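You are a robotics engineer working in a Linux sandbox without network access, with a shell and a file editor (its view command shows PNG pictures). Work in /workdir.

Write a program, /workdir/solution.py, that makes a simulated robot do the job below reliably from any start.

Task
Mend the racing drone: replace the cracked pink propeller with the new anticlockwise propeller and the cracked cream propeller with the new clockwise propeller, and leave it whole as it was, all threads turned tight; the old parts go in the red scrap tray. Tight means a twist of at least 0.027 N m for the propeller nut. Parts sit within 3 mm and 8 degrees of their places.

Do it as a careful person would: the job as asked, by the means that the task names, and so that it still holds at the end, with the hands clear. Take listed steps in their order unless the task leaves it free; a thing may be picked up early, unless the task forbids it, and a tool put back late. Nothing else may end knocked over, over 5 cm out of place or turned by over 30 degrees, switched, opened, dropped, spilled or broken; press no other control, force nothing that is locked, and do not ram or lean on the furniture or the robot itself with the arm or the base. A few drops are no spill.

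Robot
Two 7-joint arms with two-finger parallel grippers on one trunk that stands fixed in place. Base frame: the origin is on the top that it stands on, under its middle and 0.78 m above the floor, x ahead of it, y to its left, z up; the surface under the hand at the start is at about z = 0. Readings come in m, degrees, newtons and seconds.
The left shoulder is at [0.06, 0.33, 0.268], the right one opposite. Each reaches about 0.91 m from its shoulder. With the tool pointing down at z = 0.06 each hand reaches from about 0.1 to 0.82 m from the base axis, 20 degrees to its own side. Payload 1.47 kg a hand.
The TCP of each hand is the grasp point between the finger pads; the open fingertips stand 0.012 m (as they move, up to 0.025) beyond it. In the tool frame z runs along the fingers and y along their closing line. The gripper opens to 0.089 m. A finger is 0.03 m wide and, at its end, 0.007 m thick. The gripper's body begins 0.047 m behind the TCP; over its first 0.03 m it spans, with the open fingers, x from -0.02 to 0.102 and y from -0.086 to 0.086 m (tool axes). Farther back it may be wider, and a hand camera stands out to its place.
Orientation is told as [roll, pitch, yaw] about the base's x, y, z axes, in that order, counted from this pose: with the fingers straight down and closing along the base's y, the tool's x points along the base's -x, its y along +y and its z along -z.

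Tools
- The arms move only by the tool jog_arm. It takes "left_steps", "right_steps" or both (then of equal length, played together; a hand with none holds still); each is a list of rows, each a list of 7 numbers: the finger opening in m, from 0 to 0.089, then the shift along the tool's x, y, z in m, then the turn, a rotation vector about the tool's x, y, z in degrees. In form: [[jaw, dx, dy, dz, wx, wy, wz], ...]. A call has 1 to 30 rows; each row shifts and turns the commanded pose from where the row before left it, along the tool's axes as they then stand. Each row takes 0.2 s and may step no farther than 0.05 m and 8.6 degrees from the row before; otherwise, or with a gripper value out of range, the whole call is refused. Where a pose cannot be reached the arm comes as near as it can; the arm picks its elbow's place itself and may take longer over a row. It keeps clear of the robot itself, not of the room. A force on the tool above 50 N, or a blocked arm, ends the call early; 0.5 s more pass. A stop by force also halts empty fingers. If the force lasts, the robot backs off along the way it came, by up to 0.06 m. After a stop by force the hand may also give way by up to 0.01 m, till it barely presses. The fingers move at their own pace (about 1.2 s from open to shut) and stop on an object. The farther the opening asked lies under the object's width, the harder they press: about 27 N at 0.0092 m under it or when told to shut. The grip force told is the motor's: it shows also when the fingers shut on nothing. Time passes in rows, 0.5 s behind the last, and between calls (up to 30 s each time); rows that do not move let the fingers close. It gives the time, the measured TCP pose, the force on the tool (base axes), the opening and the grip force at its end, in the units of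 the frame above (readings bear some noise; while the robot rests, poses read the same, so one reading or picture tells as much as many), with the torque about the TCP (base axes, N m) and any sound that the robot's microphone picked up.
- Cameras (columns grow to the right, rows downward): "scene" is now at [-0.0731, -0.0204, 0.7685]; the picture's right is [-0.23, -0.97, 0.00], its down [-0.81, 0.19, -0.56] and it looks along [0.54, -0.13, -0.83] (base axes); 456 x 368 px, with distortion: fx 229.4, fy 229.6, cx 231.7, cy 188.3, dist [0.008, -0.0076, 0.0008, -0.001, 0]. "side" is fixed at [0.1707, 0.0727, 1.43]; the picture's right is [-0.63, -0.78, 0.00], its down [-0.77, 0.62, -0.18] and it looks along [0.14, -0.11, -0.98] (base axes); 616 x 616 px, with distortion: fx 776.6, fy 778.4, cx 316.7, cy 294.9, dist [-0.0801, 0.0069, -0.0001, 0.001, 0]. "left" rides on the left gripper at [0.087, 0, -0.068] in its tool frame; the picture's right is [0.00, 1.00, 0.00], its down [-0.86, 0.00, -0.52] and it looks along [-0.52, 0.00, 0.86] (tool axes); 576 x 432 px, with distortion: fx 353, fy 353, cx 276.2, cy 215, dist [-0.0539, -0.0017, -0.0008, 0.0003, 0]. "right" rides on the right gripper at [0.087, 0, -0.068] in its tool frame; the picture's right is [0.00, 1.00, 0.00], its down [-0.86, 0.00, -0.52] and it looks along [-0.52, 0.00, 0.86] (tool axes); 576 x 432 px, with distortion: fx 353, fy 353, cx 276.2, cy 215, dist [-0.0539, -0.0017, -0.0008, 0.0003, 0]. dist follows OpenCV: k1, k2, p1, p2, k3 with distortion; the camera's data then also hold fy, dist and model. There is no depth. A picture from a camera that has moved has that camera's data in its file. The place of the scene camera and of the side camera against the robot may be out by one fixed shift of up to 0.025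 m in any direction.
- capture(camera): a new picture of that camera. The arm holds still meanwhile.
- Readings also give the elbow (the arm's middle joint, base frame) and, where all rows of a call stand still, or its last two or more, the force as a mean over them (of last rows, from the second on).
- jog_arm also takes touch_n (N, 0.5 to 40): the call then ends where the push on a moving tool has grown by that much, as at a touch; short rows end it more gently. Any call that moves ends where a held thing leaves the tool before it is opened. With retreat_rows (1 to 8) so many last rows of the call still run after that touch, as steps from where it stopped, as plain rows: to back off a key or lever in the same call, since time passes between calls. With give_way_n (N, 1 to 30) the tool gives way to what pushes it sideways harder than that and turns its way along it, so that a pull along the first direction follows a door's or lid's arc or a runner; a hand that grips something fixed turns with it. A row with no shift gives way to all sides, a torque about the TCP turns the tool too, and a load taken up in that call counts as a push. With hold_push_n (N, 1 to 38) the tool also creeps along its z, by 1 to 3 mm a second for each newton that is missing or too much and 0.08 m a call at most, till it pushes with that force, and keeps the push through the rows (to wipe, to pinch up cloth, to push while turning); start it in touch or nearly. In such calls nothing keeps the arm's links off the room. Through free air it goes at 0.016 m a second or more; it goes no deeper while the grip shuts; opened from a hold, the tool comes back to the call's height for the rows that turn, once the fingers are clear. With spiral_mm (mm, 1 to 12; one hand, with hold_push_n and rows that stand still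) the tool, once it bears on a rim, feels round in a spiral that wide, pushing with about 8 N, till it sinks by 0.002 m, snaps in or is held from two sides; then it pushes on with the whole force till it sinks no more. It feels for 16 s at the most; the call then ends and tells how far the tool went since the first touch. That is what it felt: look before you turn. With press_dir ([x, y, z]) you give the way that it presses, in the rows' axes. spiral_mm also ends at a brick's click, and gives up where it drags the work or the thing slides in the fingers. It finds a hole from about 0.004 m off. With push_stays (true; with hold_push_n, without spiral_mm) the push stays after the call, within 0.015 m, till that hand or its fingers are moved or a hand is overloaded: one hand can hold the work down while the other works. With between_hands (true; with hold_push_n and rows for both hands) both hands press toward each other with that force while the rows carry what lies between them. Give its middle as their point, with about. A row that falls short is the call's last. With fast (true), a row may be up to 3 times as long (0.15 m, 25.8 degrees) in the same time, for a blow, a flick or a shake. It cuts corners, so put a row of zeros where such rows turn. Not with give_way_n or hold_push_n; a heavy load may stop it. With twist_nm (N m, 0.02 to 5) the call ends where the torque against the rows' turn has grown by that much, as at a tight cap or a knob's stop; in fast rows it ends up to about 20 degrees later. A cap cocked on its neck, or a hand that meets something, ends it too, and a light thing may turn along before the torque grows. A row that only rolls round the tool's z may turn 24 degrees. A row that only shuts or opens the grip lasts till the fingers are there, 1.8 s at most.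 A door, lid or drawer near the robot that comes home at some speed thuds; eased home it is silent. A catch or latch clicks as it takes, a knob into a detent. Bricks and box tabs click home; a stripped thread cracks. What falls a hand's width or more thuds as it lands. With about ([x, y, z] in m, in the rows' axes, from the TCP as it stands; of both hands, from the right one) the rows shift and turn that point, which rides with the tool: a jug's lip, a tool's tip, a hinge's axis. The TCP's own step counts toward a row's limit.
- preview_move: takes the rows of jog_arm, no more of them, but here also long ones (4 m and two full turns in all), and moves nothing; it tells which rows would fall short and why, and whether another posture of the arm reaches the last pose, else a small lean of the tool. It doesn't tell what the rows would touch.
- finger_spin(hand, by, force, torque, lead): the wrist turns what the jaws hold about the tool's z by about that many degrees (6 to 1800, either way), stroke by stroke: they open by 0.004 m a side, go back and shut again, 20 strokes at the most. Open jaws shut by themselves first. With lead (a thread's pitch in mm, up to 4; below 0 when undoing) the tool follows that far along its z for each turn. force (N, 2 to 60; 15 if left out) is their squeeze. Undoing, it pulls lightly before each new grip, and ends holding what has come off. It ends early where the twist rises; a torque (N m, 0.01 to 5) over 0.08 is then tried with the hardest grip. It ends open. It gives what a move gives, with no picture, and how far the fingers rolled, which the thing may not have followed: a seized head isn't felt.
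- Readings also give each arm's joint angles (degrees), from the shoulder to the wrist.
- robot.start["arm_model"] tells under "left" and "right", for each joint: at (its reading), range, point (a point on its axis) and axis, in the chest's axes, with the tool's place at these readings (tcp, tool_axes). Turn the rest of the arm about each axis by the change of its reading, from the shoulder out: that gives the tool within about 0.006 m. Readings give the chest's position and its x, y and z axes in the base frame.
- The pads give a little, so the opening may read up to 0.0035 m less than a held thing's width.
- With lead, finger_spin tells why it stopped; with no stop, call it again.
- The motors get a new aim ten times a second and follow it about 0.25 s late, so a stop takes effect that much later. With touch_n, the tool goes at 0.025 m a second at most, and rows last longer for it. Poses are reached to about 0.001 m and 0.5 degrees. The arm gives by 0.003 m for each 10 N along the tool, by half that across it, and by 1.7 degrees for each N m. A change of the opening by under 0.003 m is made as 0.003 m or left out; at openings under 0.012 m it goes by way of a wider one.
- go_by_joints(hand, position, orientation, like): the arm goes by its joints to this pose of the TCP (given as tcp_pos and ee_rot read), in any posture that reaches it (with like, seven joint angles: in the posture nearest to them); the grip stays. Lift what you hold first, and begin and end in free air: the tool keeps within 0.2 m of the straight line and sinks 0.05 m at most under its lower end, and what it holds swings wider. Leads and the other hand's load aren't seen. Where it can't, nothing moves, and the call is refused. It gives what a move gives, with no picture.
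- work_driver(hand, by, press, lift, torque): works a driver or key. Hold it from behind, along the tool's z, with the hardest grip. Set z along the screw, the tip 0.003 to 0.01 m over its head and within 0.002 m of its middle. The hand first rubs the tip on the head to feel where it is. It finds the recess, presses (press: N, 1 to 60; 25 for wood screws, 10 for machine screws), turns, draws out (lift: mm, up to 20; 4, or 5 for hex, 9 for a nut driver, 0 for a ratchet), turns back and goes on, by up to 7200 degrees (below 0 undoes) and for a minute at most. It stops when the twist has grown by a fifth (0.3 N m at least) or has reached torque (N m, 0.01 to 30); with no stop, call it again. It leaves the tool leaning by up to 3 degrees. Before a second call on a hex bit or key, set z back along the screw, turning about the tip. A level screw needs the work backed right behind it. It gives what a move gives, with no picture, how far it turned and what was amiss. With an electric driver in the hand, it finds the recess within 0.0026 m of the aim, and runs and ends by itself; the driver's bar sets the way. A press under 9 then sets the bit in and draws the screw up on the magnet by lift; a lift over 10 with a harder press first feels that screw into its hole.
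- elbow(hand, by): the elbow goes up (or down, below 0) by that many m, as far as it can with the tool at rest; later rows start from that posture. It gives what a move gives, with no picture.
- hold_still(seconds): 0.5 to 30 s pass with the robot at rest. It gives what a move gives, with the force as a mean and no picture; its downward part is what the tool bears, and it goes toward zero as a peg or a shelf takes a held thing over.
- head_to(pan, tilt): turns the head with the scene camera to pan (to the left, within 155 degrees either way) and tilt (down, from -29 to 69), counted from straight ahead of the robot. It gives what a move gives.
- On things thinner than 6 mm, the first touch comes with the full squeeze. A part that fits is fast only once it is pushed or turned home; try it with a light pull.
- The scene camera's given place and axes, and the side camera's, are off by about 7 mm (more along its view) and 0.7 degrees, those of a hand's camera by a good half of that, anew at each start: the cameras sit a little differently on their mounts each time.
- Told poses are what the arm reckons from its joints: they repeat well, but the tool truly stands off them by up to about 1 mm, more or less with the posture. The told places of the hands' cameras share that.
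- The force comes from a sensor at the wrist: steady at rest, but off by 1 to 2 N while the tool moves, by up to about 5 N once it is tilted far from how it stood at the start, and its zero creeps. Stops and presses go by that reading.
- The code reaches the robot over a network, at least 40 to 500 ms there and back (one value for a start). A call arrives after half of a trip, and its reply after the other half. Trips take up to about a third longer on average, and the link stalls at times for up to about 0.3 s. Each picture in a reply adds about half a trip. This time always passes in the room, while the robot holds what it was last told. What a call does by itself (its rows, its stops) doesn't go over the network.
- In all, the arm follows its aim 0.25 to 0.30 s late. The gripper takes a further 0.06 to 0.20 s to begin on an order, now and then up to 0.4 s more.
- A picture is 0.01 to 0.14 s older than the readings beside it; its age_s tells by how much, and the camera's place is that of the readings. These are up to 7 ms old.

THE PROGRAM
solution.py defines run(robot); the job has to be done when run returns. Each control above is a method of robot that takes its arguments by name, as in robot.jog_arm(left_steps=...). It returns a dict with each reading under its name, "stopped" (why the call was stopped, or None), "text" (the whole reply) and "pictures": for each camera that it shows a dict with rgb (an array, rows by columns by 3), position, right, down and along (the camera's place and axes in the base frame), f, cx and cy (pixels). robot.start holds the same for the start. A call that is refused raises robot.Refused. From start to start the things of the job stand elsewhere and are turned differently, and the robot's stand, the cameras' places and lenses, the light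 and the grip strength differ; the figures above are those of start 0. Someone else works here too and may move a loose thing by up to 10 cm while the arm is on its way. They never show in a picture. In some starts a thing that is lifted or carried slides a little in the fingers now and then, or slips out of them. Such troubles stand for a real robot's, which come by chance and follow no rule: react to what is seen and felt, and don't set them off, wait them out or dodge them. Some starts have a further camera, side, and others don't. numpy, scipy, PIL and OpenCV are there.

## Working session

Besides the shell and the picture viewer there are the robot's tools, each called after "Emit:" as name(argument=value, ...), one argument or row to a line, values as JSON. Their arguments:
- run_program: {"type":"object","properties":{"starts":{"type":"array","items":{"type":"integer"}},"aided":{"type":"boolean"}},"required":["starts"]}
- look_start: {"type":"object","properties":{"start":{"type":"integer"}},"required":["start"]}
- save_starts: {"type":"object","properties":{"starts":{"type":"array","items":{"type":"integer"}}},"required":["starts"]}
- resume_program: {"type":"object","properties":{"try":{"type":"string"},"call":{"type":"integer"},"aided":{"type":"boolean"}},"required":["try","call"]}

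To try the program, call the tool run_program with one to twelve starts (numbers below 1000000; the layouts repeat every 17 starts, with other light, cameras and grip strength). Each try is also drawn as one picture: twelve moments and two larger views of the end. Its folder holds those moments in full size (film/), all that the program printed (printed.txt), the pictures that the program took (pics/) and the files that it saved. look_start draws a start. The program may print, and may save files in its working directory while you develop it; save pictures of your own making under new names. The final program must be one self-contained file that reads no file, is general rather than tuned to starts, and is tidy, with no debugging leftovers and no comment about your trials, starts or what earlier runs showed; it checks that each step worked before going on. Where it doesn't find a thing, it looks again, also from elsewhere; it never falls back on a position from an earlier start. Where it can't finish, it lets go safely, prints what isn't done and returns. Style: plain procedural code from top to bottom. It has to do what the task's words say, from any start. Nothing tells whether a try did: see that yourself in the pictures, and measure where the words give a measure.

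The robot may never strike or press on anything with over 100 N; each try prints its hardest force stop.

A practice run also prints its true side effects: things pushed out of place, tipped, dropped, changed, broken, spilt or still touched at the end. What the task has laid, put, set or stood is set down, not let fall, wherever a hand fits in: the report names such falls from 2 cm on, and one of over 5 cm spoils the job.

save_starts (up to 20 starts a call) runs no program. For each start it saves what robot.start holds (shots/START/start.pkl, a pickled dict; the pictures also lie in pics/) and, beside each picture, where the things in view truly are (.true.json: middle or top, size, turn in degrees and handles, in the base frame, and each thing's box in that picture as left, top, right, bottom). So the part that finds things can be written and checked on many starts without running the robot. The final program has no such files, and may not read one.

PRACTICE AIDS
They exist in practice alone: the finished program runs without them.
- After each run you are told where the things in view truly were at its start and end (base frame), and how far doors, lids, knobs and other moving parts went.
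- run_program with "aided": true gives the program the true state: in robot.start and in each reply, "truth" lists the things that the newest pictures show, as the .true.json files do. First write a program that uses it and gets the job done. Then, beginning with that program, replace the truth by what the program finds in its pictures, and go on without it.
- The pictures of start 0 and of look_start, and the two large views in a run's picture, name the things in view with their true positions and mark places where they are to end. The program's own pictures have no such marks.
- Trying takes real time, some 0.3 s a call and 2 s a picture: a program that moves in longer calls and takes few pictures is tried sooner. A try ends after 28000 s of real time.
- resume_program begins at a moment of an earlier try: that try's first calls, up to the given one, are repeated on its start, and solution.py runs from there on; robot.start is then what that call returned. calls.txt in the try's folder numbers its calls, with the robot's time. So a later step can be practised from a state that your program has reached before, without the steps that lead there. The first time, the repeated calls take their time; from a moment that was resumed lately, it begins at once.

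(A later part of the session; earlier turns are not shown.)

View /workdir/view/m.png

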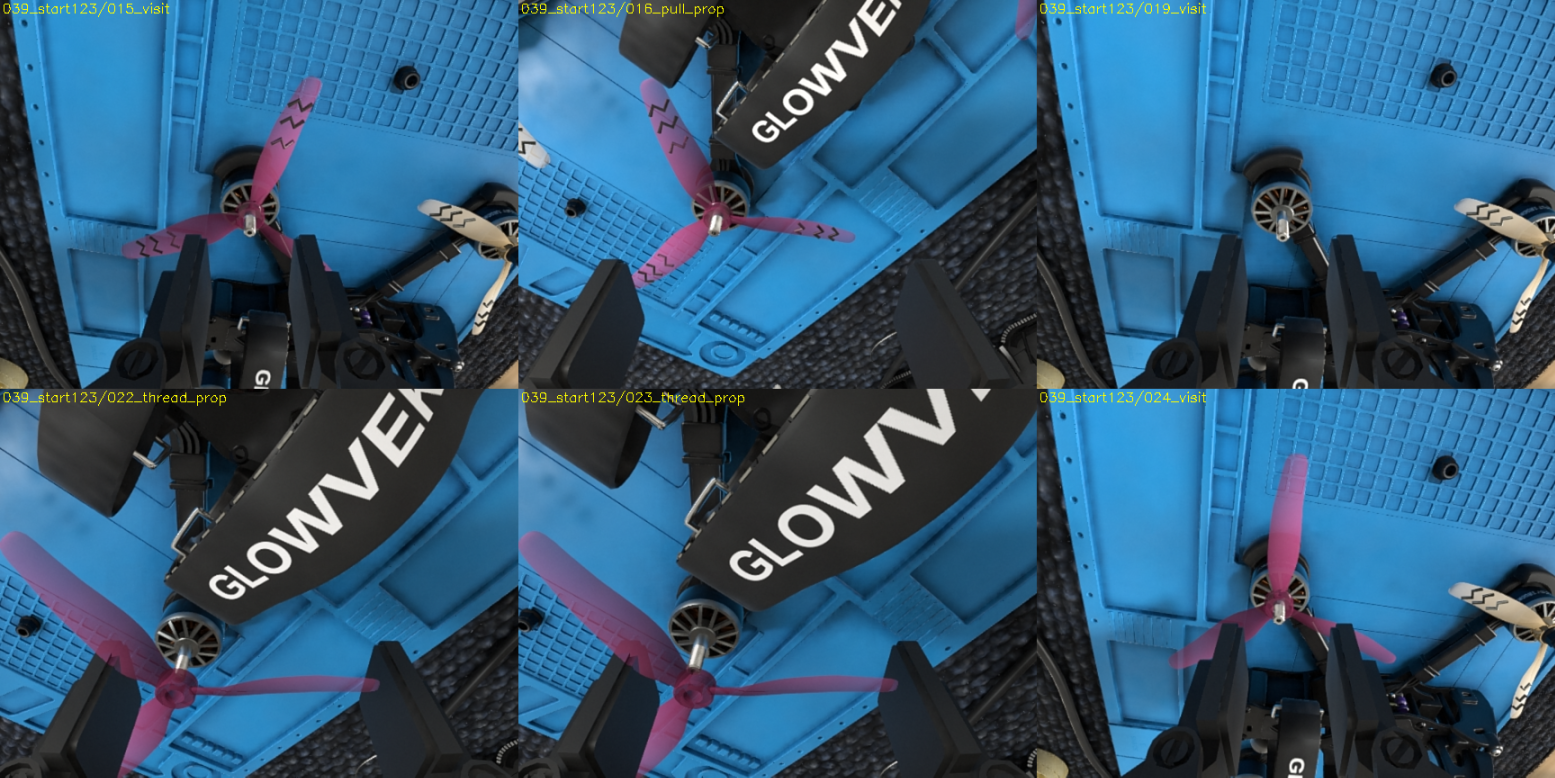

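Emit:
run_program(
  starts=[125,129,9,123,127,122,113,131,132,14,134,16],
  aided=true,
)

```text
start 125: the program ran to its end; ended at 941 s after 414 calls; force stops 0; side effects: none; picture: runs/040_start125/film.png
truly, at the start (base frame, m): clockwise propeller middle [0.461, -0.15, 0.035], turned -90.0 degrees; anticlockwise propeller middle [0.5, 0.169, 0.024], turned -90.0 degrees; anticlockwise propeller middle [0.332, -0.146, 0.035], turned -90.0 degrees; clockwise propeller middle [0.498, 0.038, 0.024], turned -90.0 degrees; propeller nut middle [0.472, -0.156, 0.041], turned -90.0 degrees; propeller nut middle [0.473, -0.334, 0.041], turned -90.0 degrees; propeller nut middle [0.336, -0.158, 0.041], turned -90.0 degrees; propeller nut middle [0.339, -0.337, 0.041], turned -90.0 degrees; cracked pink propeller middle [0.483, -0.338, 0.035], turned -90.0 degrees; cracked cream propeller middle [0.346, -0.328, 0.035], turned -90.0 degrees; red scrap tray top [0.295, -0.605, 0.004], turned -90.0 degrees; coiled cable middle [0.688, -0.494, 0.467], turned -4.0 degrees; soldering iron middle [0.663, -0.642, 0.113], turned -91.0 degrees; drinking glass middle [0.605, -0.538, 0.052], turned -90.0 degrees; masking tape middle [0.728, -0.659, 0.473], turned -106.0 degrees; rear left motor middle [0.473, -0.334, 0.022], turned to -0.0 degrees (shut 0.0, open 360.0)
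truly, at the end (base frame, m): clockwise propeller middle [0.457, -0.153, 0.035], turned -92.0 degrees; anticlockwise propeller middle [0.473, -0.333, 0.035], turned -38.0 degrees; anticlockwise propeller middle [0.328, -0.146, 0.035], turned -92.0 degrees; clockwise propeller middle [0.34, -0.34, 0.035], turned -154.0 degrees; propeller nut middle [0.467, -0.16, 0.041], turned -92.0 degrees; propeller nut middle [0.463, -0.338, 0.041], turned -22.0 degrees; propeller nut middle [0.331, -0.158, 0.041], turned -92.0 degrees; propeller nut middle [0.329, -0.337, 0.041], turned -23.0 degrees; cracked pink propeller middle [0.289, -0.592, 0.008], turned 169.0 degrees; cracked cream propeller middle [0.294, -0.568, 0.015], turned -40.0 degrees; red scrap tray top [0.295, -0.605, 0.004], turned -90.0 degrees; front left motor middle [0.329, -0.337, 0.022], turned to 57.6 degrees (shut 0.0, open 360.0); spare arm middle [0.289, 0.445, 0.005], turned -90.0 degrees; spare motor middle [0.362, 0.497, 0.02], turned -35.0 degrees; spare arm middle [0.317, 0.445, 0.005], turned -90.0 degrees; spare parts tray middle [0.327, 0.445, 0.009], turned -90.0 degrees
truly, parts that move: rear left motor turns from 0 (shut) to 360 (open) degrees: -0 at the start, -16.8 to 82.1 on the way, 36.4 at the end; battery connector turns from 0 (shut) to 82 (open) degrees: 67.1 at the start, 67.1 to 67.1 on the way, 67.1 at the end; front left motor turns from 0 (shut) to 360 (open) degrees: -0 at the start, -12.9 to 107.5 on the way, 57.6 at the end; front right motor turns from 0 (shut) to 360 (open) degrees: -0 at the start, -0 to -0 on the way, -0 at the end; rear right motor turns from 0 (shut) to 360 (open) degrees: 0 at the start, 0 to 0 on the way, -0 at the end; second screw box lid turns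 from 0 (shut) to 150 (open) degrees: -0 at the start, -0 to -0 on the way, -0 at the end; third screw box lid turns from 0 (shut) to 150 (open) degrees: -0 at the start, -0 to -0 on the way, -0 at the end; first screw box lid turns from 0 (shut) to 150 (open) degrees: -0 at the start, -0 to -0 on the way, -0 at the end

start 129: the program ran to its end; ended at 970 s after 427 calls; force stops 0; side effects: none; picture: runs/040_start129/film.png
truly, at the start (base frame, m): clockwise propeller middle [0.461, -0.05, 0.035], turned -90.0 degrees; anticlockwise propeller middle [0.508, 0.271, 0.024], turned -59.0 degrees; anticlockwise propeller middle [0.332, -0.046, 0.035], turned -90.0 degrees; clockwise propeller middle [0.574, 0.158, 0.024], turned -59.0 degrees; propeller nut middle [0.472, -0.056, 0.041], turned -90.0 degrees; propeller nut middle [0.473, -0.234, 0.041], turned -90.0 degrees; propeller nut middle [0.336, -0.058, 0.041], turned -90.0 degrees; propeller nut middle [0.339, -0.237, 0.041], turned -90.0 degrees; cracked pink propeller middle [0.483, -0.238, 0.035], turned -90.0 degrees; cracked cream propeller middle [0.346, -0.228, 0.035], turned -90.0 degrees; red scrap tray top [0.295, -0.505, 0.004], turned -90.0 degrees; battery connector middle [0.415, -0.11, 0.055], turned to 67.1 degrees (shut 0.0, open 82.0); rear right motor middle [0.472, -0.056, 0.022], turned to -0.0 degrees (shut 0.0, open 360.0); first screw box lid middle [0.555, 0.012, 0.01], turned to -0.0 degrees (shut 0.0, open 150.0); second screw box lid middle [0.555, -0.028, 0.01], turned to -0.0 degrees (shut 0.0, open 150.0); front right motor middle [0.336, -0.058, 0.022], turned to -0.0 degrees (shut 0.0, open 360.0)
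truly, at the end (base frame, m): clockwise propeller middle [0.46, -0.044, 0.035], turned -86.0 degrees; anticlockwise propeller middle [0.473, -0.224, 0.035], turned 94.0 degrees; anticlockwise propeller middle [0.331, -0.048, 0.035], turned -86.0 degrees; clockwise propeller middle [0.361, -0.241, 0.035], turned -153.0 degrees; propeller nut middle [0.471, -0.05, 0.041], turned -86.0 degrees; propeller nut middle [0.484, -0.227, 0.041], turned 7.0 degrees; propeller nut middle [0.335, -0.061, 0.041], turned -86.0 degrees; propeller nut middle [0.35, -0.239, 0.041], turned -72.0 degrees; cracked pink propeller middle [0.293, -0.49, 0.008], turned 169.0 degrees; cracked cream propeller middle [0.298, -0.467, 0.015], turned -40.0 degrees; red scrap tray top [0.295, -0.505, 0.004], turned -90.0 degrees; spare arm middle [0.289, 0.545, 0.005], turned -90.0 degrees; spare arm middle [0.317, 0.545, 0.005], turned -90.0 degrees; spare parts tray middle [0.327, 0.545, 0.009], turned -90.0 degrees; front left motor middle [0.35, -0.239, 0.022], turned to 55.4 degrees (shut 0.0, open 360.0); spare motor middle [0.355, 0.553, 0.02], turned -110.0 degrees
truly, parts that move: battery connector turns from 0 (shut) to 82 (open) degrees: 67.1 at the start, 67.1 to 67.1 on the way, 67.1 at the end; rear right motor turns from 0 (shut) to 360 (open) degrees: -0 at the start, -0 to -0 on the way, -0 at the end; first screw box lid turns from 0 (shut) to 150 (open) degrees: -0 at the start, -0 to -0 on the way, -0 at the end; second screw box lid turns from 0 (shut) to 150 (open) degrees: -0 at the start, -0 to -0 on the way, -0 at the end; front right motor turns from 0 (shut) to 360 (open) degrees: -0 at the start, -0 to -0 on the way, -0 at the end; front left motor turns from 0 (shut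) to 360 (open) degrees: -0 at the start, -0 to 106.9 on the way, 55.4 at the end; rear left motor turns from 0 (shut) to 360 (open) degrees: -0 at the start, -5.6 to 90.7 on the way, 54.8 at the end; third screw box lid turns from 0 (shut) to 150 (open) degrees: -0 at the start, -0 to -0 on the way, -0 at the end

start 9: the program ran to its end; ended at 384 s after 173 calls; force stops 0; side effects: none; picture: runs/040_start9/film.png
truly, at the start (base frame, m): clockwise propeller middle [0.461, -0.1, 0.035], turned -90.0 degrees; anticlockwise propeller middle [0.553, 0.236, 0.024], turned -87.0 degrees; anticlockwise propeller middle [0.332, -0.096, 0.035], turned -90.0 degrees; clockwise propeller middle [0.557, 0.105, 0.024], turned -87.0 degrees; propeller nut middle [0.472, -0.106, 0.041], turned -90.0 degrees; propeller nut middle [0.473, -0.284, 0.041], turned -90.0 degrees; propeller nut middle [0.336, -0.108, 0.041], turned -90.0 degrees; propeller nut middle [0.339, -0.287, 0.041], turned -90.0 degrees; cracked pink propeller middle [0.483, -0.288, 0.035], turned -90.0 degrees; cracked cream propeller middle [0.346, -0.278, 0.035], turned -90.0 degrees; red scrap tray top [0.295, -0.555, 0.004], turned -90.0 degrees; battery connector middle [0.415, -0.16, 0.055], turned to 67.1 degrees (shut 0.0, open 82.0); front right motor middle [0.336, -0.108, 0.022], turned to -0.0 degrees (shut 0.0, open 360.0); rear right motor middle [0.472, -0.106, 0.022], turned to -0.0 degrees (shut 0.0, open 360.0); coiled cable middle [0.688, -0.444, 0.467], turned -4.0 degrees; racing drone middle [0.403, -0.197, 0.047], turned -90.0 degrees
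truly, at the end (base frame, m): clockwise propeller middle [0.461, -0.098, 0.035], turned -88.0 degrees; anticlockwise propeller middle [0.553, 0.236, 0.024], turned -87.0 degrees; anticlockwise propeller middle [0.332, -0.098, 0.035], turned -88.0 degrees; clockwise propeller middle [0.557, 0.105, 0.024], turned -87.0 degrees; propeller nut middle [0.472, -0.104, 0.041], turned -88.0 degrees; propeller nut middle [0.413, -0.349, 0.007], turned -8.0 degrees; propeller nut middle [0.336, -0.11, 0.041], turned -88.0 degrees; propeller nut middle [0.344, -0.289, 0.041], turned -88.0 degrees; cracked pink propeller middle [0.398, -0.491, 0.017], turned 56.0 degrees; cracked cream propeller middle [0.351, -0.28, 0.035], turned -88.0 degrees; red scrap tray top [0.294, -0.556, 0.004], turned -90.0 degrees; spare arm middle [0.289, 0.495, 0.005], turned -90.0 degrees; spare arm middle [0.317, 0.495, 0.005], turned -90.0 degrees; front left motor middle [0.344, -0.289, 0.022], turned to -0.0 degrees (shut 0.0, open 360.0); spare parts tray middle [0.327, 0.495, 0.009], turned -90.0 degrees; spare motor middle [0.362, 0.547, 0.02], turned -35.0 degrees
truly, parts that move: battery connector turns from 0 (shut) to 82 (open) degrees: 67.1 at the start, 67.1 to 67.1 on the way, 67.1 at the end; front right motor turns from 0 (shut) to 360 (open) degrees: -0 at the start, -0 to -0 on the way, -0 at the end; rear right motor turns from 0 (shut) to 360 (open) degrees: -0 at the start, -0 to -0 on the way, -0 at the end; front left motor turns from 0 (shut) to 360 (open) degrees: -0 at the start, -0 to -0 on the way, -0 at the end; rear left motor turns from 0 (shut) to 360 (open) degrees: -0 at the start, -10.7 to 27.6 on the way, 27.5 at the end; second screw box lid turns from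 0 (shut) to 150 (open) degrees: -0 at the start, -0 to -0 on the way, -0 at the end; third screw box lid turns from 0 (shut) to 150 (open) degrees: -0 at the start, -0 to -0 on the way, -0 at the end; first screw box lid turns from 0 (shut) to 150 (open) degrees: -0 at the start, -0 to -0 on the way, -0 at the end

start 123: the program ran to its end; ended at 1268 s after 443 calls; force stops 0; side effects: none; picture: runs/040_start123/film.png
truly, at the start (base frame, m): clockwise propeller middle [0.411, -0.05, 0.035], turned -90.0 degrees; anticlockwise propeller middle [0.429, 0.264, 0.024], turned -87.0 degrees; anticlockwise propeller middle [0.282, -0.046, 0.035], turned -90.0 degrees; clockwise propeller middle [0.433, 0.133, 0.024], turned -87.0 degrees; propeller nut middle [0.422, -0.056, 0.041], turned -90.0 degrees; propeller nut middle [0.423, -0.234, 0.041], turned -90.0 degrees; propeller nut middle [0.286, -0.058, 0.041], turned -90.0 degrees; propeller nut middle [0.289, -0.237, 0.041], turned -90.0 degrees; cracked pink propeller middle [0.433, -0.238, 0.035], turned -90.0 degrees; cracked cream propeller middle [0.296, -0.228, 0.035], turned -90.0 degrees; red scrap tray top [0.245, -0.505, 0.004], turned -90.0 degrees; soldering iron middle [0.613, -0.542, 0.113], turned -91.0 degrees; soldering iron cord middle [0.435, -0.627, 0.037]; drinking glass middle [0.555, -0.438, 0.052], turned -90.0 degrees; tip sponge middle [0.568, -0.55, 0.041], turned -90.0 degrees; coiled cable middle [0.638, -0.394, 0.467], turned -4.0 degrees
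truly, at the end (base frame, m): clockwise propeller middle [0.407, -0.049, 0.035], turned -93.0 degrees; anticlockwise propeller middle [0.42, -0.229, 0.035], turned -40.0 degrees; anticlockwise propeller middle [0.279, -0.039, 0.035], turned -93.0 degrees; clockwise propeller middle [0.287, -0.233, 0.035], turned -153.0 degrees; propeller nut middle [0.418, -0.056, 0.041], turned -93.0 degrees; propeller nut middle [0.41, -0.234, 0.041], turned 52.0 degrees; propeller nut middle [0.282, -0.052, 0.041], turned -93.0 degrees; propeller nut middle [0.276, -0.231, 0.041], turned -65.0 degrees; cracked pink propeller middle [0.239, -0.488, 0.008], turned 166.0 degrees; cracked cream propeller middle [0.245, -0.468, 0.015], turned -40.0 degrees; red scrap tray top [0.245, -0.505, 0.004], turned -90.0 degrees; spare arm middle [0.239, 0.545, 0.005], turned -90.0 degrees; spare arm middle [0.267, 0.545, 0.005], turned -90.0 degrees; spare parts tray middle [0.277, 0.545, 0.009], turned -90.0 degrees; spare motor middle [0.305, 0.553, 0.02], turned -110.0 degrees; spare motor middle [0.307, 0.51, 0.02], turned -90.0 degrees
truly, parts that move: battery connector turns from 0 (shut) to 82 (open) degrees: 67.1 at the start, 67.1 to 67.2 on the way, 67.2 at the end; front right motor turns from 0 (shut) to 360 (open) degrees: -0 at the start, -0 to -0 on the way, -0 at the end; front left motor turns from 0 (shut) to 360 (open) degrees: -0 at the start, -33.3 to 56 on the way, 4.2 at the end; rear left motor turns from 0 (shut) to 360 (open) degrees: -0 at the start, -22.1 to 97.5 on the way, 49.6 at the end; rear right motor turns from 0 (shut) to 360 (open) degrees: 0 at the start, 0 to 0 on the way, -0 at the end; second screw box lid turns from 0 (shut) to 150 (open) degrees: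 -0 at the start, -0 to -0 on the way, -0 at the end; third screw box lid turns from 0 (shut) to 150 (open) degrees: -0 at the start, -0 to -0 on the way, -0 at the end; first screw box lid turns from 0 (shut) to 150 (open) degrees: -0 at the start, -0 to -0 on the way, -0 at the end

start 127: the program ran to its end; ended at 955 s after 415 calls; force stops 0; side effects: none; picture: runs/040_start127/film.png
truly, at the start (base frame, m): clockwise propeller middle [0.411, 0.0, 0.035], turned -90.0 degrees; anticlockwise propeller middle [0.485, 0.321, 0.024], turned -102.0 degrees; anticlockwise propeller middle [0.282, 0.004, 0.035], turned -90.0 degrees; clockwise propeller middle [0.455, 0.194, 0.024], turned -102.0 degrees; propeller nut middle [0.422, -0.006, 0.041], turned -90.0 degrees; propeller nut middle [0.423, -0.184, 0.041], turned -90.0 degrees; propeller nut middle [0.286, -0.008, 0.041], turned -90.0 degrees; propeller nut middle [0.289, -0.187, 0.041], turned -90.0 degrees; cracked pink propeller middle [0.433, -0.188, 0.035], turned -90.0 degrees; cracked cream propeller middle [0.296, -0.178, 0.035], turned -90.0 degrees; red scrap tray top [0.245, -0.455, 0.004], turned -90.0 degrees; coiled cable middle [0.638, -0.344, 0.467], turned -4.0 degrees; soldering iron middle [0.613, -0.492, 0.113], turned -91.0 degrees; drinking glass middle [0.556, -0.388, 0.052], turned -90.0 degrees; battery connector middle [0.365, -0.06, 0.055], turned to 67.1 degrees (shut 0.0, open 82.0); masking tape middle [0.678, -0.509, 0.473], turned -106.0 degrees
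truly, at the end (base frame, m): clockwise propeller middle [0.403, -0.002, 0.035], turned -93.0 degrees; anticlockwise propeller middle [0.415, -0.184, 0.035], turned -52.0 degrees; anticlockwise propeller middle [0.275, 0.009, 0.035], turned -93.0 degrees; clockwise propeller middle [0.281, -0.185, 0.035], turned -156.0 degrees; propeller nut middle [0.413, -0.009, 0.041], turned -93.0 degrees; propeller nut middle [0.404, -0.187, 0.041], turned -76.0 degrees; propeller nut middle [0.278, -0.003, 0.041], turned -93.0 degrees; propeller nut middle [0.27, -0.182, 0.041], turned -54.0 degrees; cracked pink propeller middle [0.237, -0.439, 0.008], turned 169.0 degrees; cracked cream propeller middle [0.245, -0.418, 0.015], turned -40.0 degrees; red scrap tray top [0.245, -0.455, 0.004], turned -90.0 degrees; spare arm middle [0.267, 0.595, 0.005], turned -90.0 degrees; spare parts tray middle [0.277, 0.595, 0.009], turned -90.0 degrees; spare motor middle [0.307, 0.56, 0.02], turned -90.0 degrees; spare motor middle [0.305, 0.603, 0.02], turned -110.0 degrees; spare motor middle [0.312, 0.647, 0.02], turned -35.0 degrees
truly, parts that move: battery connector turns from 0 (shut) to 82 (open) degrees: 67.1 at the start, 67.1 to 67.1 on the way, 67.1 at the end; front left motor turns from 0 (shut) to 360 (open) degrees: -0 at the start, -12.5 to 96.5 on the way, 45.4 at the end; front right motor turns from 0 (shut) to 360 (open) degrees: -0 at the start, -0 to -0 on the way, 0 at the end; rear left motor turns from 0 (shut) to 360 (open) degrees: -0 at the start, -23.5 to 97.6 on the way, 38.7 at the end; rear right motor turns from 0 (shut) to 360 (open) degrees: -0 at the start, -0 to -0 on the way, 0 at the end; second screw box lid turns from 0 (shut) to 150 (open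) degrees: -0 at the start, -0 to -0 on the way, -0 at the end; third screw box lid turns from 0 (shut) to 150 (open) degrees: -0 at the start, -0 to -0 on the way, -0 at the end; first screw box lid turns from 0 (shut) to 150 (open) degrees: -0 at the start, -0 to -0 on the way, -0 at the end

start 122: the program ran to its end; ended at 996 s after 412 calls; force stops 0; side effects: none; picture: runs/040_start122/film.png
truly, at the start (base frame, m): clockwise propeller middle [0.411, -0.1, 0.035], turned -90.0 degrees; anticlockwise propeller middle [0.503, 0.221, 0.024], turned -103.0 degrees; anticlockwise propeller middle [0.282, -0.096, 0.035], turned -90.0 degrees; clockwise propeller middle [0.471, 0.095, 0.024], turned -103.0 degrees; propeller nut middle [0.422, -0.106, 0.041], turned -90.0 degrees; propeller nut middle [0.423, -0.284, 0.041], turned -90.0 degrees; propeller nut middle [0.286, -0.108, 0.041], turned -90.0 degrees; propeller nut middle [0.289, -0.287, 0.041], turned -90.0 degrees; cracked pink propeller middle [0.433, -0.288, 0.035], turned -90.0 degrees; cracked cream propeller middle [0.296, -0.278, 0.035], turned -90.0 degrees; red scrap tray top [0.245, -0.555, 0.004], turned -90.0 degrees; coiled cable middle [0.638, -0.444, 0.467], turned -4.0 degrees; battery connector middle [0.365, -0.16, 0.055], turned to 67.1 degrees (shut 0.0, open 82.0); rear right motor middle [0.422, -0.106, 0.022], turned to -0.0 degrees (shut 0.0, open 360.0); front right motor middle [0.286, -0.108, 0.022], turned to -0.0 degrees (shut 0.0, open 360.0); first screw box lid middle [0.505, -0.037, 0.01], turned to -0.0 degrees (shut 0.0, open 150.0)
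truly, at the end (base frame, m): clockwise propeller middle [0.406, -0.103, 0.035], turned -93.0 degrees; anticlockwise propeller middle [0.419, -0.283, 0.035], turned -38.0 degrees; anticlockwise propeller middle [0.278, -0.093, 0.035], turned -93.0 degrees; clockwise propeller middle [0.286, -0.287, 0.035], turned -153.0 degrees; propeller nut middle [0.416, -0.11, 0.041], turned -93.0 degrees; propeller nut middle [0.409, -0.288, 0.041], turned 3.0 degrees; propeller nut middle [0.28, -0.106, 0.041], turned -93.0 degrees; propeller nut middle [0.275, -0.285, 0.041], turned -16.0 degrees; cracked pink propeller middle [0.241, -0.54, 0.008], turned 171.0 degrees; cracked cream propeller middle [0.245, -0.52, 0.015], turned -41.0 degrees; red scrap tray top [0.245, -0.555, 0.004], turned -90.0 degrees; spare motor middle [0.312, 0.547, 0.02], turned -35.0 degrees; spare parts tray middle [0.277, 0.495, 0.009], turned -90.0 degrees; spare motor middle [0.305, 0.503, 0.02], turned -110.0 degrees; spare motor middle [0.307, 0.46, 0.02], turned -90.0 degrees; front left motor middle [0.275, -0.285, 0.022], turned to 31.1 degrees (shut 0.0, open 360.0)
truly, parts that move: battery connector turns from 0 (shut) to 82 (open) degrees: 67.1 at the start, 67.1 to 67.1 on the way, 67.1 at the end; rear right motor turns from 0 (shut) to 360 (open) degrees: -0 at the start, -0 to -0 on the way, 0 at the end; front right motor turns from 0 (shut) to 360 (open) degrees: -0 at the start, -0 to -0 on the way, 0 at the end; first screw box lid turns from 0 (shut) to 150 (open) degrees: -0 at the start, -0 to -0 on the way, -0 at the end; front left motor turns from 0 (shut) to 360 (open) degrees: -0 at the start, -6.4 to 80.9 on the way, 31.1 at the end; rear left motor turns from 0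 (shut) to 360 (open) degrees: -0 at the start, -9.1 to 93.4 on the way, 52.9 at the end; second screw box lid turns from 0 (shut) to 150 (open) degrees: -0 at the start, -0 to -0 on the way, -0 at the end; third screw box lid turns from 0 (shut) to 150 (open) degrees: -0 at the start, -0 to -0 on the way, -0 at the end

start 113: the program ran to its end; ended at 986 s after 421 calls; force stops 0; side effects: none; picture: runs/040_start113/film.png
truly, at the start (base frame, m): clockwise propeller middle [0.461, -0.1, 0.035], turned -90.0 degrees; anticlockwise propeller middle [0.506, 0.226, 0.024], turned -85.0 degrees; anticlockwise propeller middle [0.332, -0.096, 0.035], turned -90.0 degrees; clockwise propeller middle [0.514, 0.095, 0.024], turned -85.0 degrees; propeller nut middle [0.472, -0.106, 0.041], turned -90.0 degrees; propeller nut middle [0.473, -0.284, 0.041], turned -90.0 degrees; propeller nut middle [0.336, -0.108, 0.041], turned -90.0 degrees; propeller nut middle [0.339, -0.287, 0.041], turned -90.0 degrees; cracked pink propeller middle [0.483, -0.288, 0.035], turned -90.0 degrees; cracked cream propeller middle [0.346, -0.278, 0.035], turned -90.0 degrees; red scrap tray top [0.295, -0.555, 0.004], turned -90.0 degrees; coiled cable middle [0.688, -0.444, 0.467], turned -4.0 degrees; battery connector middle [0.415, -0.16, 0.055], turned to 67.1 degrees (shut 0.0, open 82.0); front right motor middle [0.336, -0.108, 0.022], turned to -0.0 degrees (shut 0.0, open 360.0); rear right motor middle [0.472, -0.106, 0.022], turned to -0.0 degrees (shut 0.0, open 360.0); racing drone middle [0.403, -0.197, 0.047], turned -90.0 degrees
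truly, at the end (base frame, m): clockwise propeller middle [0.451, -0.093, 0.035], turned -82.0 degrees; anticlockwise propeller middle [0.498, -0.268, 0.035], turned -34.0 degrees; anticlockwise propeller middle [0.322, -0.108, 0.035], turned -82.0 degrees; clockwise propeller middle [0.368, -0.299, 0.035], turned -156.0 degrees; propeller nut middle [0.462, -0.098, 0.041], turned -82.0 degrees; propeller nut middle [0.489, -0.274, 0.041], turned 0.0 degrees; propeller nut middle [0.328, -0.12, 0.041], turned -82.0 degrees; propeller nut middle [0.357, -0.296, 0.041], turned -76.0 degrees; cracked pink propeller middle [0.295, -0.541, 0.008], turned 174.0 degrees; cracked cream propeller middle [0.297, -0.519, 0.015], turned -45.0 degrees; red scrap tray top [0.295, -0.555, 0.004], turned -90.0 degrees; spare arm middle [0.289, 0.495, 0.005], turned -90.0 degrees; spare arm middle [0.317, 0.495, 0.005], turned -90.0 degrees; front left motor middle [0.357, -0.296, 0.022], turned to 42.0 degrees (shut 0.0, open 360.0); spare parts tray middle [0.327, 0.495, 0.009], turned -90.0 degrees; spare motor middle [0.362, 0.547, 0.02], turned -35.0 degrees
truly, parts that move: battery connector turns from 0 (shut) to 82 (open) degrees: 67.1 at the start, 67.1 to 67.1 on the way, 67.1 at the end; front right motor turns from 0 (shut) to 360 (open) degrees: -0 at the start, -0 to -0 on the way, -0 at the end; rear right motor turns from 0 (shut) to 360 (open) degrees: -0 at the start, -0 to -0 on the way, -0 at the end; front left motor turns from 0 (shut) to 360 (open) degrees: -0 at the start, -10.3 to 94.9 on the way, 42 at the end; rear left motor turns from 0 (shut) to 360 (open) degrees: -0 at the start, -10 to 103.5 on the way, 57.7 at the end; second screw box lid turns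 from 0 (shut) to 150 (open) degrees: -0 at the start, -0 to -0 on the way, -0 at the end; third screw box lid turns from 0 (shut) to 150 (open) degrees: -0 at the start, -0 to -0 on the way, -0 at the end; first screw box lid turns from 0 (shut) to 150 (open) degrees: -0 at the start, -0 to -0 on the way, -0 at the end

start 131: the program ran to its end; ended at 944 s after 418 calls; force stops 0; side effects: none; picture: runs/040_start131/film.png
truly, at the start (base frame, m): clockwise propeller middle [0.461, -0.15, 0.035], turned -90.0 degrees; anticlockwise propeller middle [0.554, 0.169, 0.024], turned -102.0 degrees; anticlockwise propeller middle [0.332, -0.146, 0.035], turned -90.0 degrees; clockwise propeller middle [0.523, 0.042, 0.024], turned -102.0 degrees; propeller nut middle [0.472, -0.156, 0.041], turned -90.0 degrees; propeller nut middle [0.473, -0.334, 0.041], turned -90.0 degrees; propeller nut middle [0.336, -0.158, 0.041], turned -90.0 degrees; propeller nut middle [0.339, -0.337, 0.041], turned -90.0 degrees; cracked pink propeller middle [0.483, -0.338, 0.035], turned -90.0 degrees; cracked cream propeller middle [0.346, -0.328, 0.035], turned -90.0 degrees; red scrap tray top [0.295, -0.605, 0.004], turned -90.0 degrees; coiled cable middle [0.688, -0.494, 0.467], turned -4.0 degrees; red scrap tray middle [0.295, -0.605, 0.013], turned -90.0 degrees; front left motor middle [0.339, -0.337, 0.022], turned to -0.0 degrees (shut 0.0, open 360.0); drinking glass middle [0.605, -0.538, 0.052], turned -90.0 degrees; soldering iron middle [0.663, -0.642, 0.113], turned -91.0 degrees
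truly, at the end (base frame, m): clockwise propeller middle [0.451, -0.148, 0.035], turned -82.0 degrees; anticlockwise propeller middle [0.497, -0.323, 0.035], turned -35.0 degrees; anticlockwise propeller middle [0.322, -0.161, 0.035], turned -82.0 degrees; clockwise propeller middle [0.366, -0.352, 0.035], turned -150.0 degrees; propeller nut middle [0.462, -0.152, 0.041], turned -82.0 degrees; propeller nut middle [0.488, -0.329, 0.041], turned -19.0 degrees; propeller nut middle [0.328, -0.173, 0.041], turned -82.0 degrees; propeller nut middle [0.355, -0.35, 0.041], turned -28.0 degrees; cracked pink propeller middle [0.292, -0.59, 0.008], turned 171.0 degrees; cracked cream propeller middle [0.297, -0.57, 0.015], turned -43.0 degrees; red scrap tray top [0.295, -0.605, 0.004], turned -90.0 degrees; front left motor middle [0.355, -0.35, 0.022], turned to -33.1 degrees (shut 0.0, open 360.0); spare arm middle [0.289, 0.445, 0.005], turned -90.0 degrees; spare motor middle [0.362, 0.497, 0.02], turned -35.0 degrees; spare arm middle [0.317, 0.445, 0.005], turned -90.0 degrees; spare parts tray middle [0.327, 0.445, 0.009], turned -90.0 degrees
truly, parts that move: front left motor turns from 0 (shut) to 360 (open) degrees: -0 at the start, -73.4 to 19.6 on the way, -33.1 at the end; battery connector turns from 0 (shut) to 82 (open) degrees: 67.1 at the start, 67.1 to 67.1 on the way, 67.1 at the end; front right motor turns from 0 (shut) to 360 (open) degrees: -0 at the start, -0 to -0 on the way, -0 at the end; rear left motor turns from 0 (shut) to 360 (open) degrees: -0 at the start, -18.7 to 73.9 on the way, 27.4 at the end; rear right motor turns from 0 (shut) to 360 (open) degrees: -0 at the start, -0 to -0 on the way, 0 at the end; second screw box lid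 turns from 0 (shut) to 150 (open) degrees: -0 at the start, -0 to -0 on the way, -0 at the end; third screw box lid turns from 0 (shut) to 150 (open) degrees: -0 at the start, -0 to -0 on the way, -0 at the end; first screw box lid turns from 0 (shut) to 150 (open) degrees: -0 at the start, -0 to -0 on the way, -0 at the end

start 132: the program ran to its end; ended at 1190 s after 415 calls; force stops 0; side effects: none; picture: runs/040_start132/film.png
truly, at the start (base frame, m): clockwise propeller middle [0.461, -0.05, 0.035], turned -90.0 degrees; anticlockwise propeller middle [0.486, 0.276, 0.024], turned -81.0 degrees; anticlockwise propeller middle [0.332, -0.046, 0.035], turned -90.0 degrees; clockwise propeller middle [0.505, 0.147, 0.024], turned -81.0 degrees; propeller nut middle [0.472, -0.056, 0.041], turned -90.0 degrees; propeller nut middle [0.473, -0.234, 0.041], turned -90.0 degrees; propeller nut middle [0.336, -0.058, 0.041], turned -90.0 degrees; propeller nut middle [0.339, -0.237, 0.041], turned -90.0 degrees; cracked pink propeller middle [0.483, -0.238, 0.035], turned -90.0 degrees; cracked cream propeller middle [0.346, -0.228, 0.035], turned -90.0 degrees; red scrap tray top [0.295, -0.505, 0.004], turned -90.0 degrees; battery connector middle [0.415, -0.11, 0.055], turned to 67.1 degrees (shut 0.0, open 82.0); rear right motor middle [0.472, -0.056, 0.022], turned to -0.0 degrees (shut 0.0, open 360.0); first screw box lid middle [0.555, 0.012, 0.01], turned to -0.0 degrees (shut 0.0, open 150.0); second screw box lid middle [0.555, -0.028, 0.01], turned to -0.0 degrees (shut 0.0, open 150.0); coiled cable middle [0.688, -0.394, 0.467], turned -4.0 degrees
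truly, at the end (base frame, m): clockwise propeller middle [0.453, -0.055, 0.035], turned -93.0 degrees; anticlockwise propeller middle [0.464, -0.235, 0.035], turned -41.0 degrees; anticlockwise propeller middle [0.324, -0.044, 0.035], turned -93.0 degrees; clockwise propeller middle [0.332, -0.237, 0.035], turned -151.0 degrees; propeller nut middle [0.463, -0.062, 0.041], turned -93.0 degrees; propeller nut middle [0.454, -0.24, 0.041], turned -12.0 degrees; propeller nut middle [0.327, -0.056, 0.041], turned -93.0 degrees; propeller nut middle [0.32, -0.235, 0.041], turned -10.0 degrees; cracked pink propeller middle [0.291, -0.489, 0.008], turned 169.0 degrees; cracked cream propeller middle [0.294, -0.469, 0.015], turned -42.0 degrees; red scrap tray top [0.295, -0.505, 0.004], turned -90.0 degrees; spare arm middle [0.289, 0.545, 0.005], turned -90.0 degrees; spare arm middle [0.317, 0.545, 0.005], turned -90.0 degrees; spare parts tray middle [0.327, 0.545, 0.009], turned -90.0 degrees; front left motor middle [0.32, -0.235, 0.022], turned to 57.5 degrees (shut 0.0, open 360.0); spare motor middle [0.355, 0.553, 0.02], turned -110.0 degrees
truly, parts that move: battery connector turns from 0 (shut) to 82 (open) degrees: 67.1 at the start, 67.1 to 67.1 on the way, 67.1 at the end; rear right motor turns from 0 (shut) to 360 (open) degrees: -0 at the start, -0 to -0 on the way, 0 at the end; first screw box lid turns from 0 (shut) to 150 (open) degrees: -0 at the start, -0 to -0 on the way, -0 at the end; second screw box lid turns from 0 (shut) to 150 (open) degrees: -0 at the start, -0 to -0 on the way, -0 at the end; front right motor turns from 0 (shut) to 360 (open) degrees: -0 at the start, -0 to -0 on the way, 0 at the end; front left motor turns from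 0 (shut) to 360 (open) degrees: -0 at the start, -8.6 to 109.1 on the way, 57.5 at the end; rear left motor turns from 0 (shut) to 360 (open) degrees: -0 at the start, -3.9 to 65.8 on the way, 18.2 at the end; third screw box lid turns from 0 (shut) to 150 (open) degrees: -0 at the start, -0 to -0 on the way, -0 at the end

start 14: the program ran to its end; ended at 1121 s after 416 calls; force stops 0; side effects: none; picture: runs/040_start14/film.png
truly, at the start (base frame, m): clockwise propeller middle [0.411, -0.15, 0.035], turned -90.0 degrees; anticlockwise propeller middle [0.479, 0.174, 0.024], turned -63.0 degrees; anticlockwise propeller middle [0.282, -0.146, 0.035], turned -90.0 degrees; clockwise propeller middle [0.537, 0.056, 0.024], turned -63.0 degrees; propeller nut middle [0.422, -0.156, 0.041], turned -90.0 degrees; propeller nut middle [0.423, -0.334, 0.041], turned -90.0 degrees; propeller nut middle [0.286, -0.158, 0.041], turned -90.0 degrees; propeller nut middle [0.289, -0.337, 0.041], turned -90.0 degrees; cracked pink propeller middle [0.433, -0.338, 0.035], turned -90.0 degrees; cracked cream propeller middle [0.296, -0.328, 0.035], turned -90.0 degrees; red scrap tray top [0.245, -0.605, 0.004], turned -90.0 degrees; front left motor middle [0.289, -0.337, 0.022], turned to -0.0 degrees (shut 0.0, open 360.0); battery connector middle [0.365, -0.21, 0.055], turned to 67.1 degrees (shut 0.0, open 82.0); rear left motor middle [0.423, -0.334, 0.022], turned to -0.0 degrees (shut 0.0, open 360.0); rear right motor middle [0.422, -0.156, 0.022], turned to -0.0 degrees (shut 0.0, open 360.0); first screw box lid middle [0.505, -0.088, 0.01], turned to -0.0 degrees (shut 0.0, open 150.0)
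truly, at the end (base frame, m): clockwise propeller middle [0.406, -0.143, 0.035], turned -85.0 degrees; anticlockwise propeller middle [0.423, -0.322, 0.035], turned 94.0 degrees; anticlockwise propeller middle [0.277, -0.15, 0.035], turned -85.0 degrees; clockwise propeller middle [0.312, -0.342, 0.035], turned -152.0 degrees; propeller nut middle [0.417, -0.148, 0.041], turned -85.0 degrees; propeller nut middle [0.434, -0.325, 0.041], turned -5.0 degrees; propeller nut middle [0.282, -0.162, 0.041], turned -85.0 degrees; propeller nut middle [0.3, -0.34, 0.041], turned -32.0 degrees; cracked pink propeller middle [0.241, -0.588, 0.008], turned 169.0 degrees; cracked cream propeller middle [0.246, -0.568, 0.015], turned -42.0 degrees; red scrap tray top [0.245, -0.605, 0.004], turned -90.0 degrees; spare motor middle [0.312, 0.497, 0.02], turned -35.0 degrees; spare arm middle [0.239, 0.445, 0.005], turned -90.0 degrees; spare arm middle [0.267, 0.445, 0.005], turned -90.0 degrees; spare motor middle [0.305, 0.453, 0.02], turned -110.0 degrees; spare parts tray middle [0.277, 0.445, 0.009], turned -90.0 degrees
truly, parts that move: front left motor turns from 0 (shut) to 360 (open) degrees: -0 at the start, -45.4 to 49.4 on the way, -2.7 at the end; battery connector turns from 0 (shut) to 82 (open) degrees: 67.1 at the start, 67.1 to 67.1 on the way, 67.1 at the end; rear left motor turns from 0 (shut) to 360 (open) degrees: -0 at the start, -18.2 to 77.7 on the way, 42.5 at the end; rear right motor turns from 0 (shut) to 360 (open) degrees: -0 at the start, -0 to -0 on the way, -0 at the end; first screw box lid turns from 0 (shut) to 150 (open) degrees: -0 at the start, -0 to -0 on the way, -0 at the end; front right motor turns from 0 (shut) to 360 (open) degrees: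 -0 at the start, -0 to -0 on the way, -0 at the end; second screw box lid turns from 0 (shut) to 150 (open) degrees: -0 at the start, -0 to -0 on the way, -0 at the end; third screw box lid turns from 0 (shut) to 150 (open) degrees: -0 at the start, -0 to -0 on the way, -0 at the end

start 134: the program ran to its end; ended at 961 s after 416 calls; force stops 0; side effects: none; picture: runs/040_start134/film.png
truly, at the start (base frame, m): clockwise propeller middle [0.461, -0.1, 0.035], turned -90.0 degrees; anticlockwise propeller middle [0.548, 0.231, 0.024], turned -90.0 degrees; anticlockwise propeller middle [0.332, -0.096, 0.035], turned -90.0 degrees; clockwise propeller middle [0.545, 0.1, 0.024], turned -90.0 degrees; propeller nut middle [0.472, -0.106, 0.041], turned -90.0 degrees; propeller nut middle [0.473, -0.284, 0.041], turned -90.0 degrees; propeller nut middle [0.336, -0.108, 0.041], turned -90.0 degrees; propeller nut middle [0.339, -0.287, 0.041], turned -90.0 degrees; cracked pink propeller middle [0.483, -0.288, 0.035], turned -90.0 degrees; cracked cream propeller middle [0.346, -0.278, 0.035], turned -90.0 degrees; red scrap tray top [0.295, -0.555, 0.004], turned -90.0 degrees; battery connector middle [0.415, -0.16, 0.055], turned to 67.1 degrees (shut 0.0, open 82.0); front right motor middle [0.336, -0.108, 0.022], turned to -0.0 degrees (shut 0.0, open 360.0); rear right motor middle [0.472, -0.106, 0.022], turned to -0.0 degrees (shut 0.0, open 360.0); coiled cable middle [0.688, -0.444, 0.467], turned -4.0 degrees; racing drone middle [0.403, -0.197, 0.047], turned -90.0 degrees
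truly, at the end (base frame, m): clockwise propeller middle [0.459, -0.091, 0.035], turned -87.0 degrees; anticlockwise propeller middle [0.489, -0.268, 0.035], turned -35.0 degrees; anticlockwise propeller middle [0.33, -0.093, 0.035], turned -87.0 degrees; clockwise propeller middle [0.358, -0.286, 0.035], turned -151.0 degrees; propeller nut middle [0.47, -0.096, 0.041], turned -87.0 degrees; propeller nut middle [0.48, -0.274, 0.041], turned -7.0 degrees; propeller nut middle [0.334, -0.106, 0.041], turned -87.0 degrees; propeller nut middle [0.346, -0.284, 0.041], turned -13.0 degrees; cracked pink propeller middle [0.292, -0.54, 0.008], turned 169.0 degrees; cracked cream propeller middle [0.298, -0.517, 0.015], turned -40.0 degrees; red scrap tray top [0.295, -0.555, 0.004], turned -90.0 degrees; spare arm middle [0.289, 0.495, 0.005], turned -90.0 degrees; spare arm middle [0.317, 0.495, 0.005], turned -90.0 degrees; front left motor middle [0.346, -0.284, 0.022], turned to 18.3 degrees (shut 0.0, open 360.0); spare parts tray middle [0.327, 0.495, 0.009], turned -90.0 degrees; spare motor middle [0.362, 0.547, 0.02], turned -35.0 degrees
truly, parts that move: battery connector turns from 0 (shut) to 82 (open) degrees: 67.1 at the start, 67.1 to 67.1 on the way, 67.1 at the end; front right motor turns from 0 (shut) to 360 (open) degrees: -0 at the start, -0 to -0 on the way, -0 at the end; rear right motor turns from 0 (shut) to 360 (open) degrees: -0 at the start, -0 to -0 on the way, -0 at the end; front left motor turns from 0 (shut) to 360 (open) degrees: -0 at the start, -24.6 to 64.4 on the way, 18.3 at the end; rear left motor turns from 0 (shut) to 360 (open) degrees: -0 at the start, -10.1 to 92.4 on the way, 49.2 at the end; second screw box lid turns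 from 0 (shut) to 150 (open) degrees: -0 at the start, -0 to -0 on the way, -0 at the end; third screw box lid turns from 0 (shut) to 150 (open) degrees: -0 at the start, -0 to -0 on the way, -0 at the end; first screw box lid turns from 0 (shut) to 150 (open) degrees: -0 at the start, -0 to -0 on the way, -0 at the end

start 16: the program ran to its end; ended at 639 s after 323 calls; force stops 0; side effects: none; picture: runs/040_start16/film.png
truly, at the start (base frame, m): clockwise propeller middle [0.411, -0.2, 0.035], turned -90.0 degrees; anticlockwise propeller middle [0.451, 0.123, 0.024], turned -70.0 degrees; anticlockwise propeller middle [0.282, -0.196, 0.035], turned -90.0 degrees; clockwise propeller middle [0.491, -0.001, 0.024], turned -70.0 degrees; propeller nut middle [0.422, -0.206, 0.041], turned -90.0 degrees; propeller nut middle [0.423, -0.384, 0.041], turned -90.0 degrees; propeller nut middle [0.286, -0.208, 0.041], turned -90.0 degrees; propeller nut middle [0.289, -0.387, 0.041], turned -90.0 degrees; cracked pink propeller middle [0.433, -0.388, 0.035], turned -90.0 degrees; cracked cream propeller middle [0.296, -0.378, 0.035], turned -90.0 degrees; red scrap tray top [0.245, -0.655, 0.004], turned -90.0 degrees; coiled cable middle [0.638, -0.544, 0.467], turned -4.0 degrees; propeller stand middle [0.451, 0.052, 0.015], turned -70.0 degrees; spare nut middle [0.313, 0.062, 0.006], turned -67.0 degrees; spare nut middle [0.334, 0.077, 0.006], turned -43.0 degrees; rear right motor middle [0.422, -0.206, 0.022], turned to -0.0 degrees (shut 0.0, open 360.0)
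truly, at the end (base frame, m): clockwise propeller middle [0.41, -0.204, 0.035], turned -90.0 degrees; anticlockwise propeller middle [0.412, -0.384, 0.035], turned 91.0 degrees; anticlockwise propeller middle [0.281, -0.2, 0.035], turned -90.0 degrees; clockwise propeller middle [0.491, -0.003, 0.024], turned -70.0 degrees; propeller nut middle [0.421, -0.21, 0.041], turned -90.0 degrees; propeller nut middle [0.422, -0.388, 0.041], turned -20.0 degrees; propeller nut middle [0.285, -0.212, 0.041], turned -90.0 degrees; propeller nut middle [0.288, -0.391, 0.041], turned -108.0 degrees; cracked pink propeller middle [0.24, -0.641, 0.008], turned 171.0 degrees; cracked cream propeller middle [0.298, -0.385, 0.035], turned -109.0 degrees; red scrap tray top [0.245, -0.655, 0.004], turned -90.0 degrees; front left motor middle [0.288, -0.391, 0.022], turned to -18.9 degrees (shut 0.0, open 360.0); spare motor middle [0.312, 0.447, 0.02], turned -35.0 degrees; flight battery middle [0.367, 0.55, 0.019], turned -90.0 degrees; spare arm middle [0.239, 0.395, 0.005], turned -90.0 degrees; spare motor middle [0.305, 0.403, 0.02], turned -110.0 degrees
truly, parts that move: rear right motor turns from 0 (shut) to 360 (open) degrees: -0 at the start, -0 to -0 on the way, -0 at the end; battery connector turns from 0 (shut) to 82 (open) degrees: 67.1 at the start, 67.1 to 67.1 on the way, 67.1 at the end; front right motor turns from 0 (shut) to 360 (open) degrees: -0 at the start, -0 to -0 on the way, 0 at the end; front left motor turns from 0 (shut) to 360 (open) degrees: -0 at the start, -28.7 to -0 on the way, -18.9 at the end; rear left motor turns from 0 (shut) to 360 (open) degrees: -0 at the start, -25.4 to 158.9 on the way, 118.9 at the end; second screw box lid turns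 from 0 (shut) to 150 (open) degrees: -0 at the start, -0 to -0 on the way, -0 at the end; third screw box lid turns from 0 (shut) to 150 (open) degrees: -0 at the start, -0 to -0 on the way, -0 at the end; first screw box lid turns from 0 (shut) to 150 (open) degrees: -0 at the start, -0 to -0 on the way, -0 at the end
```

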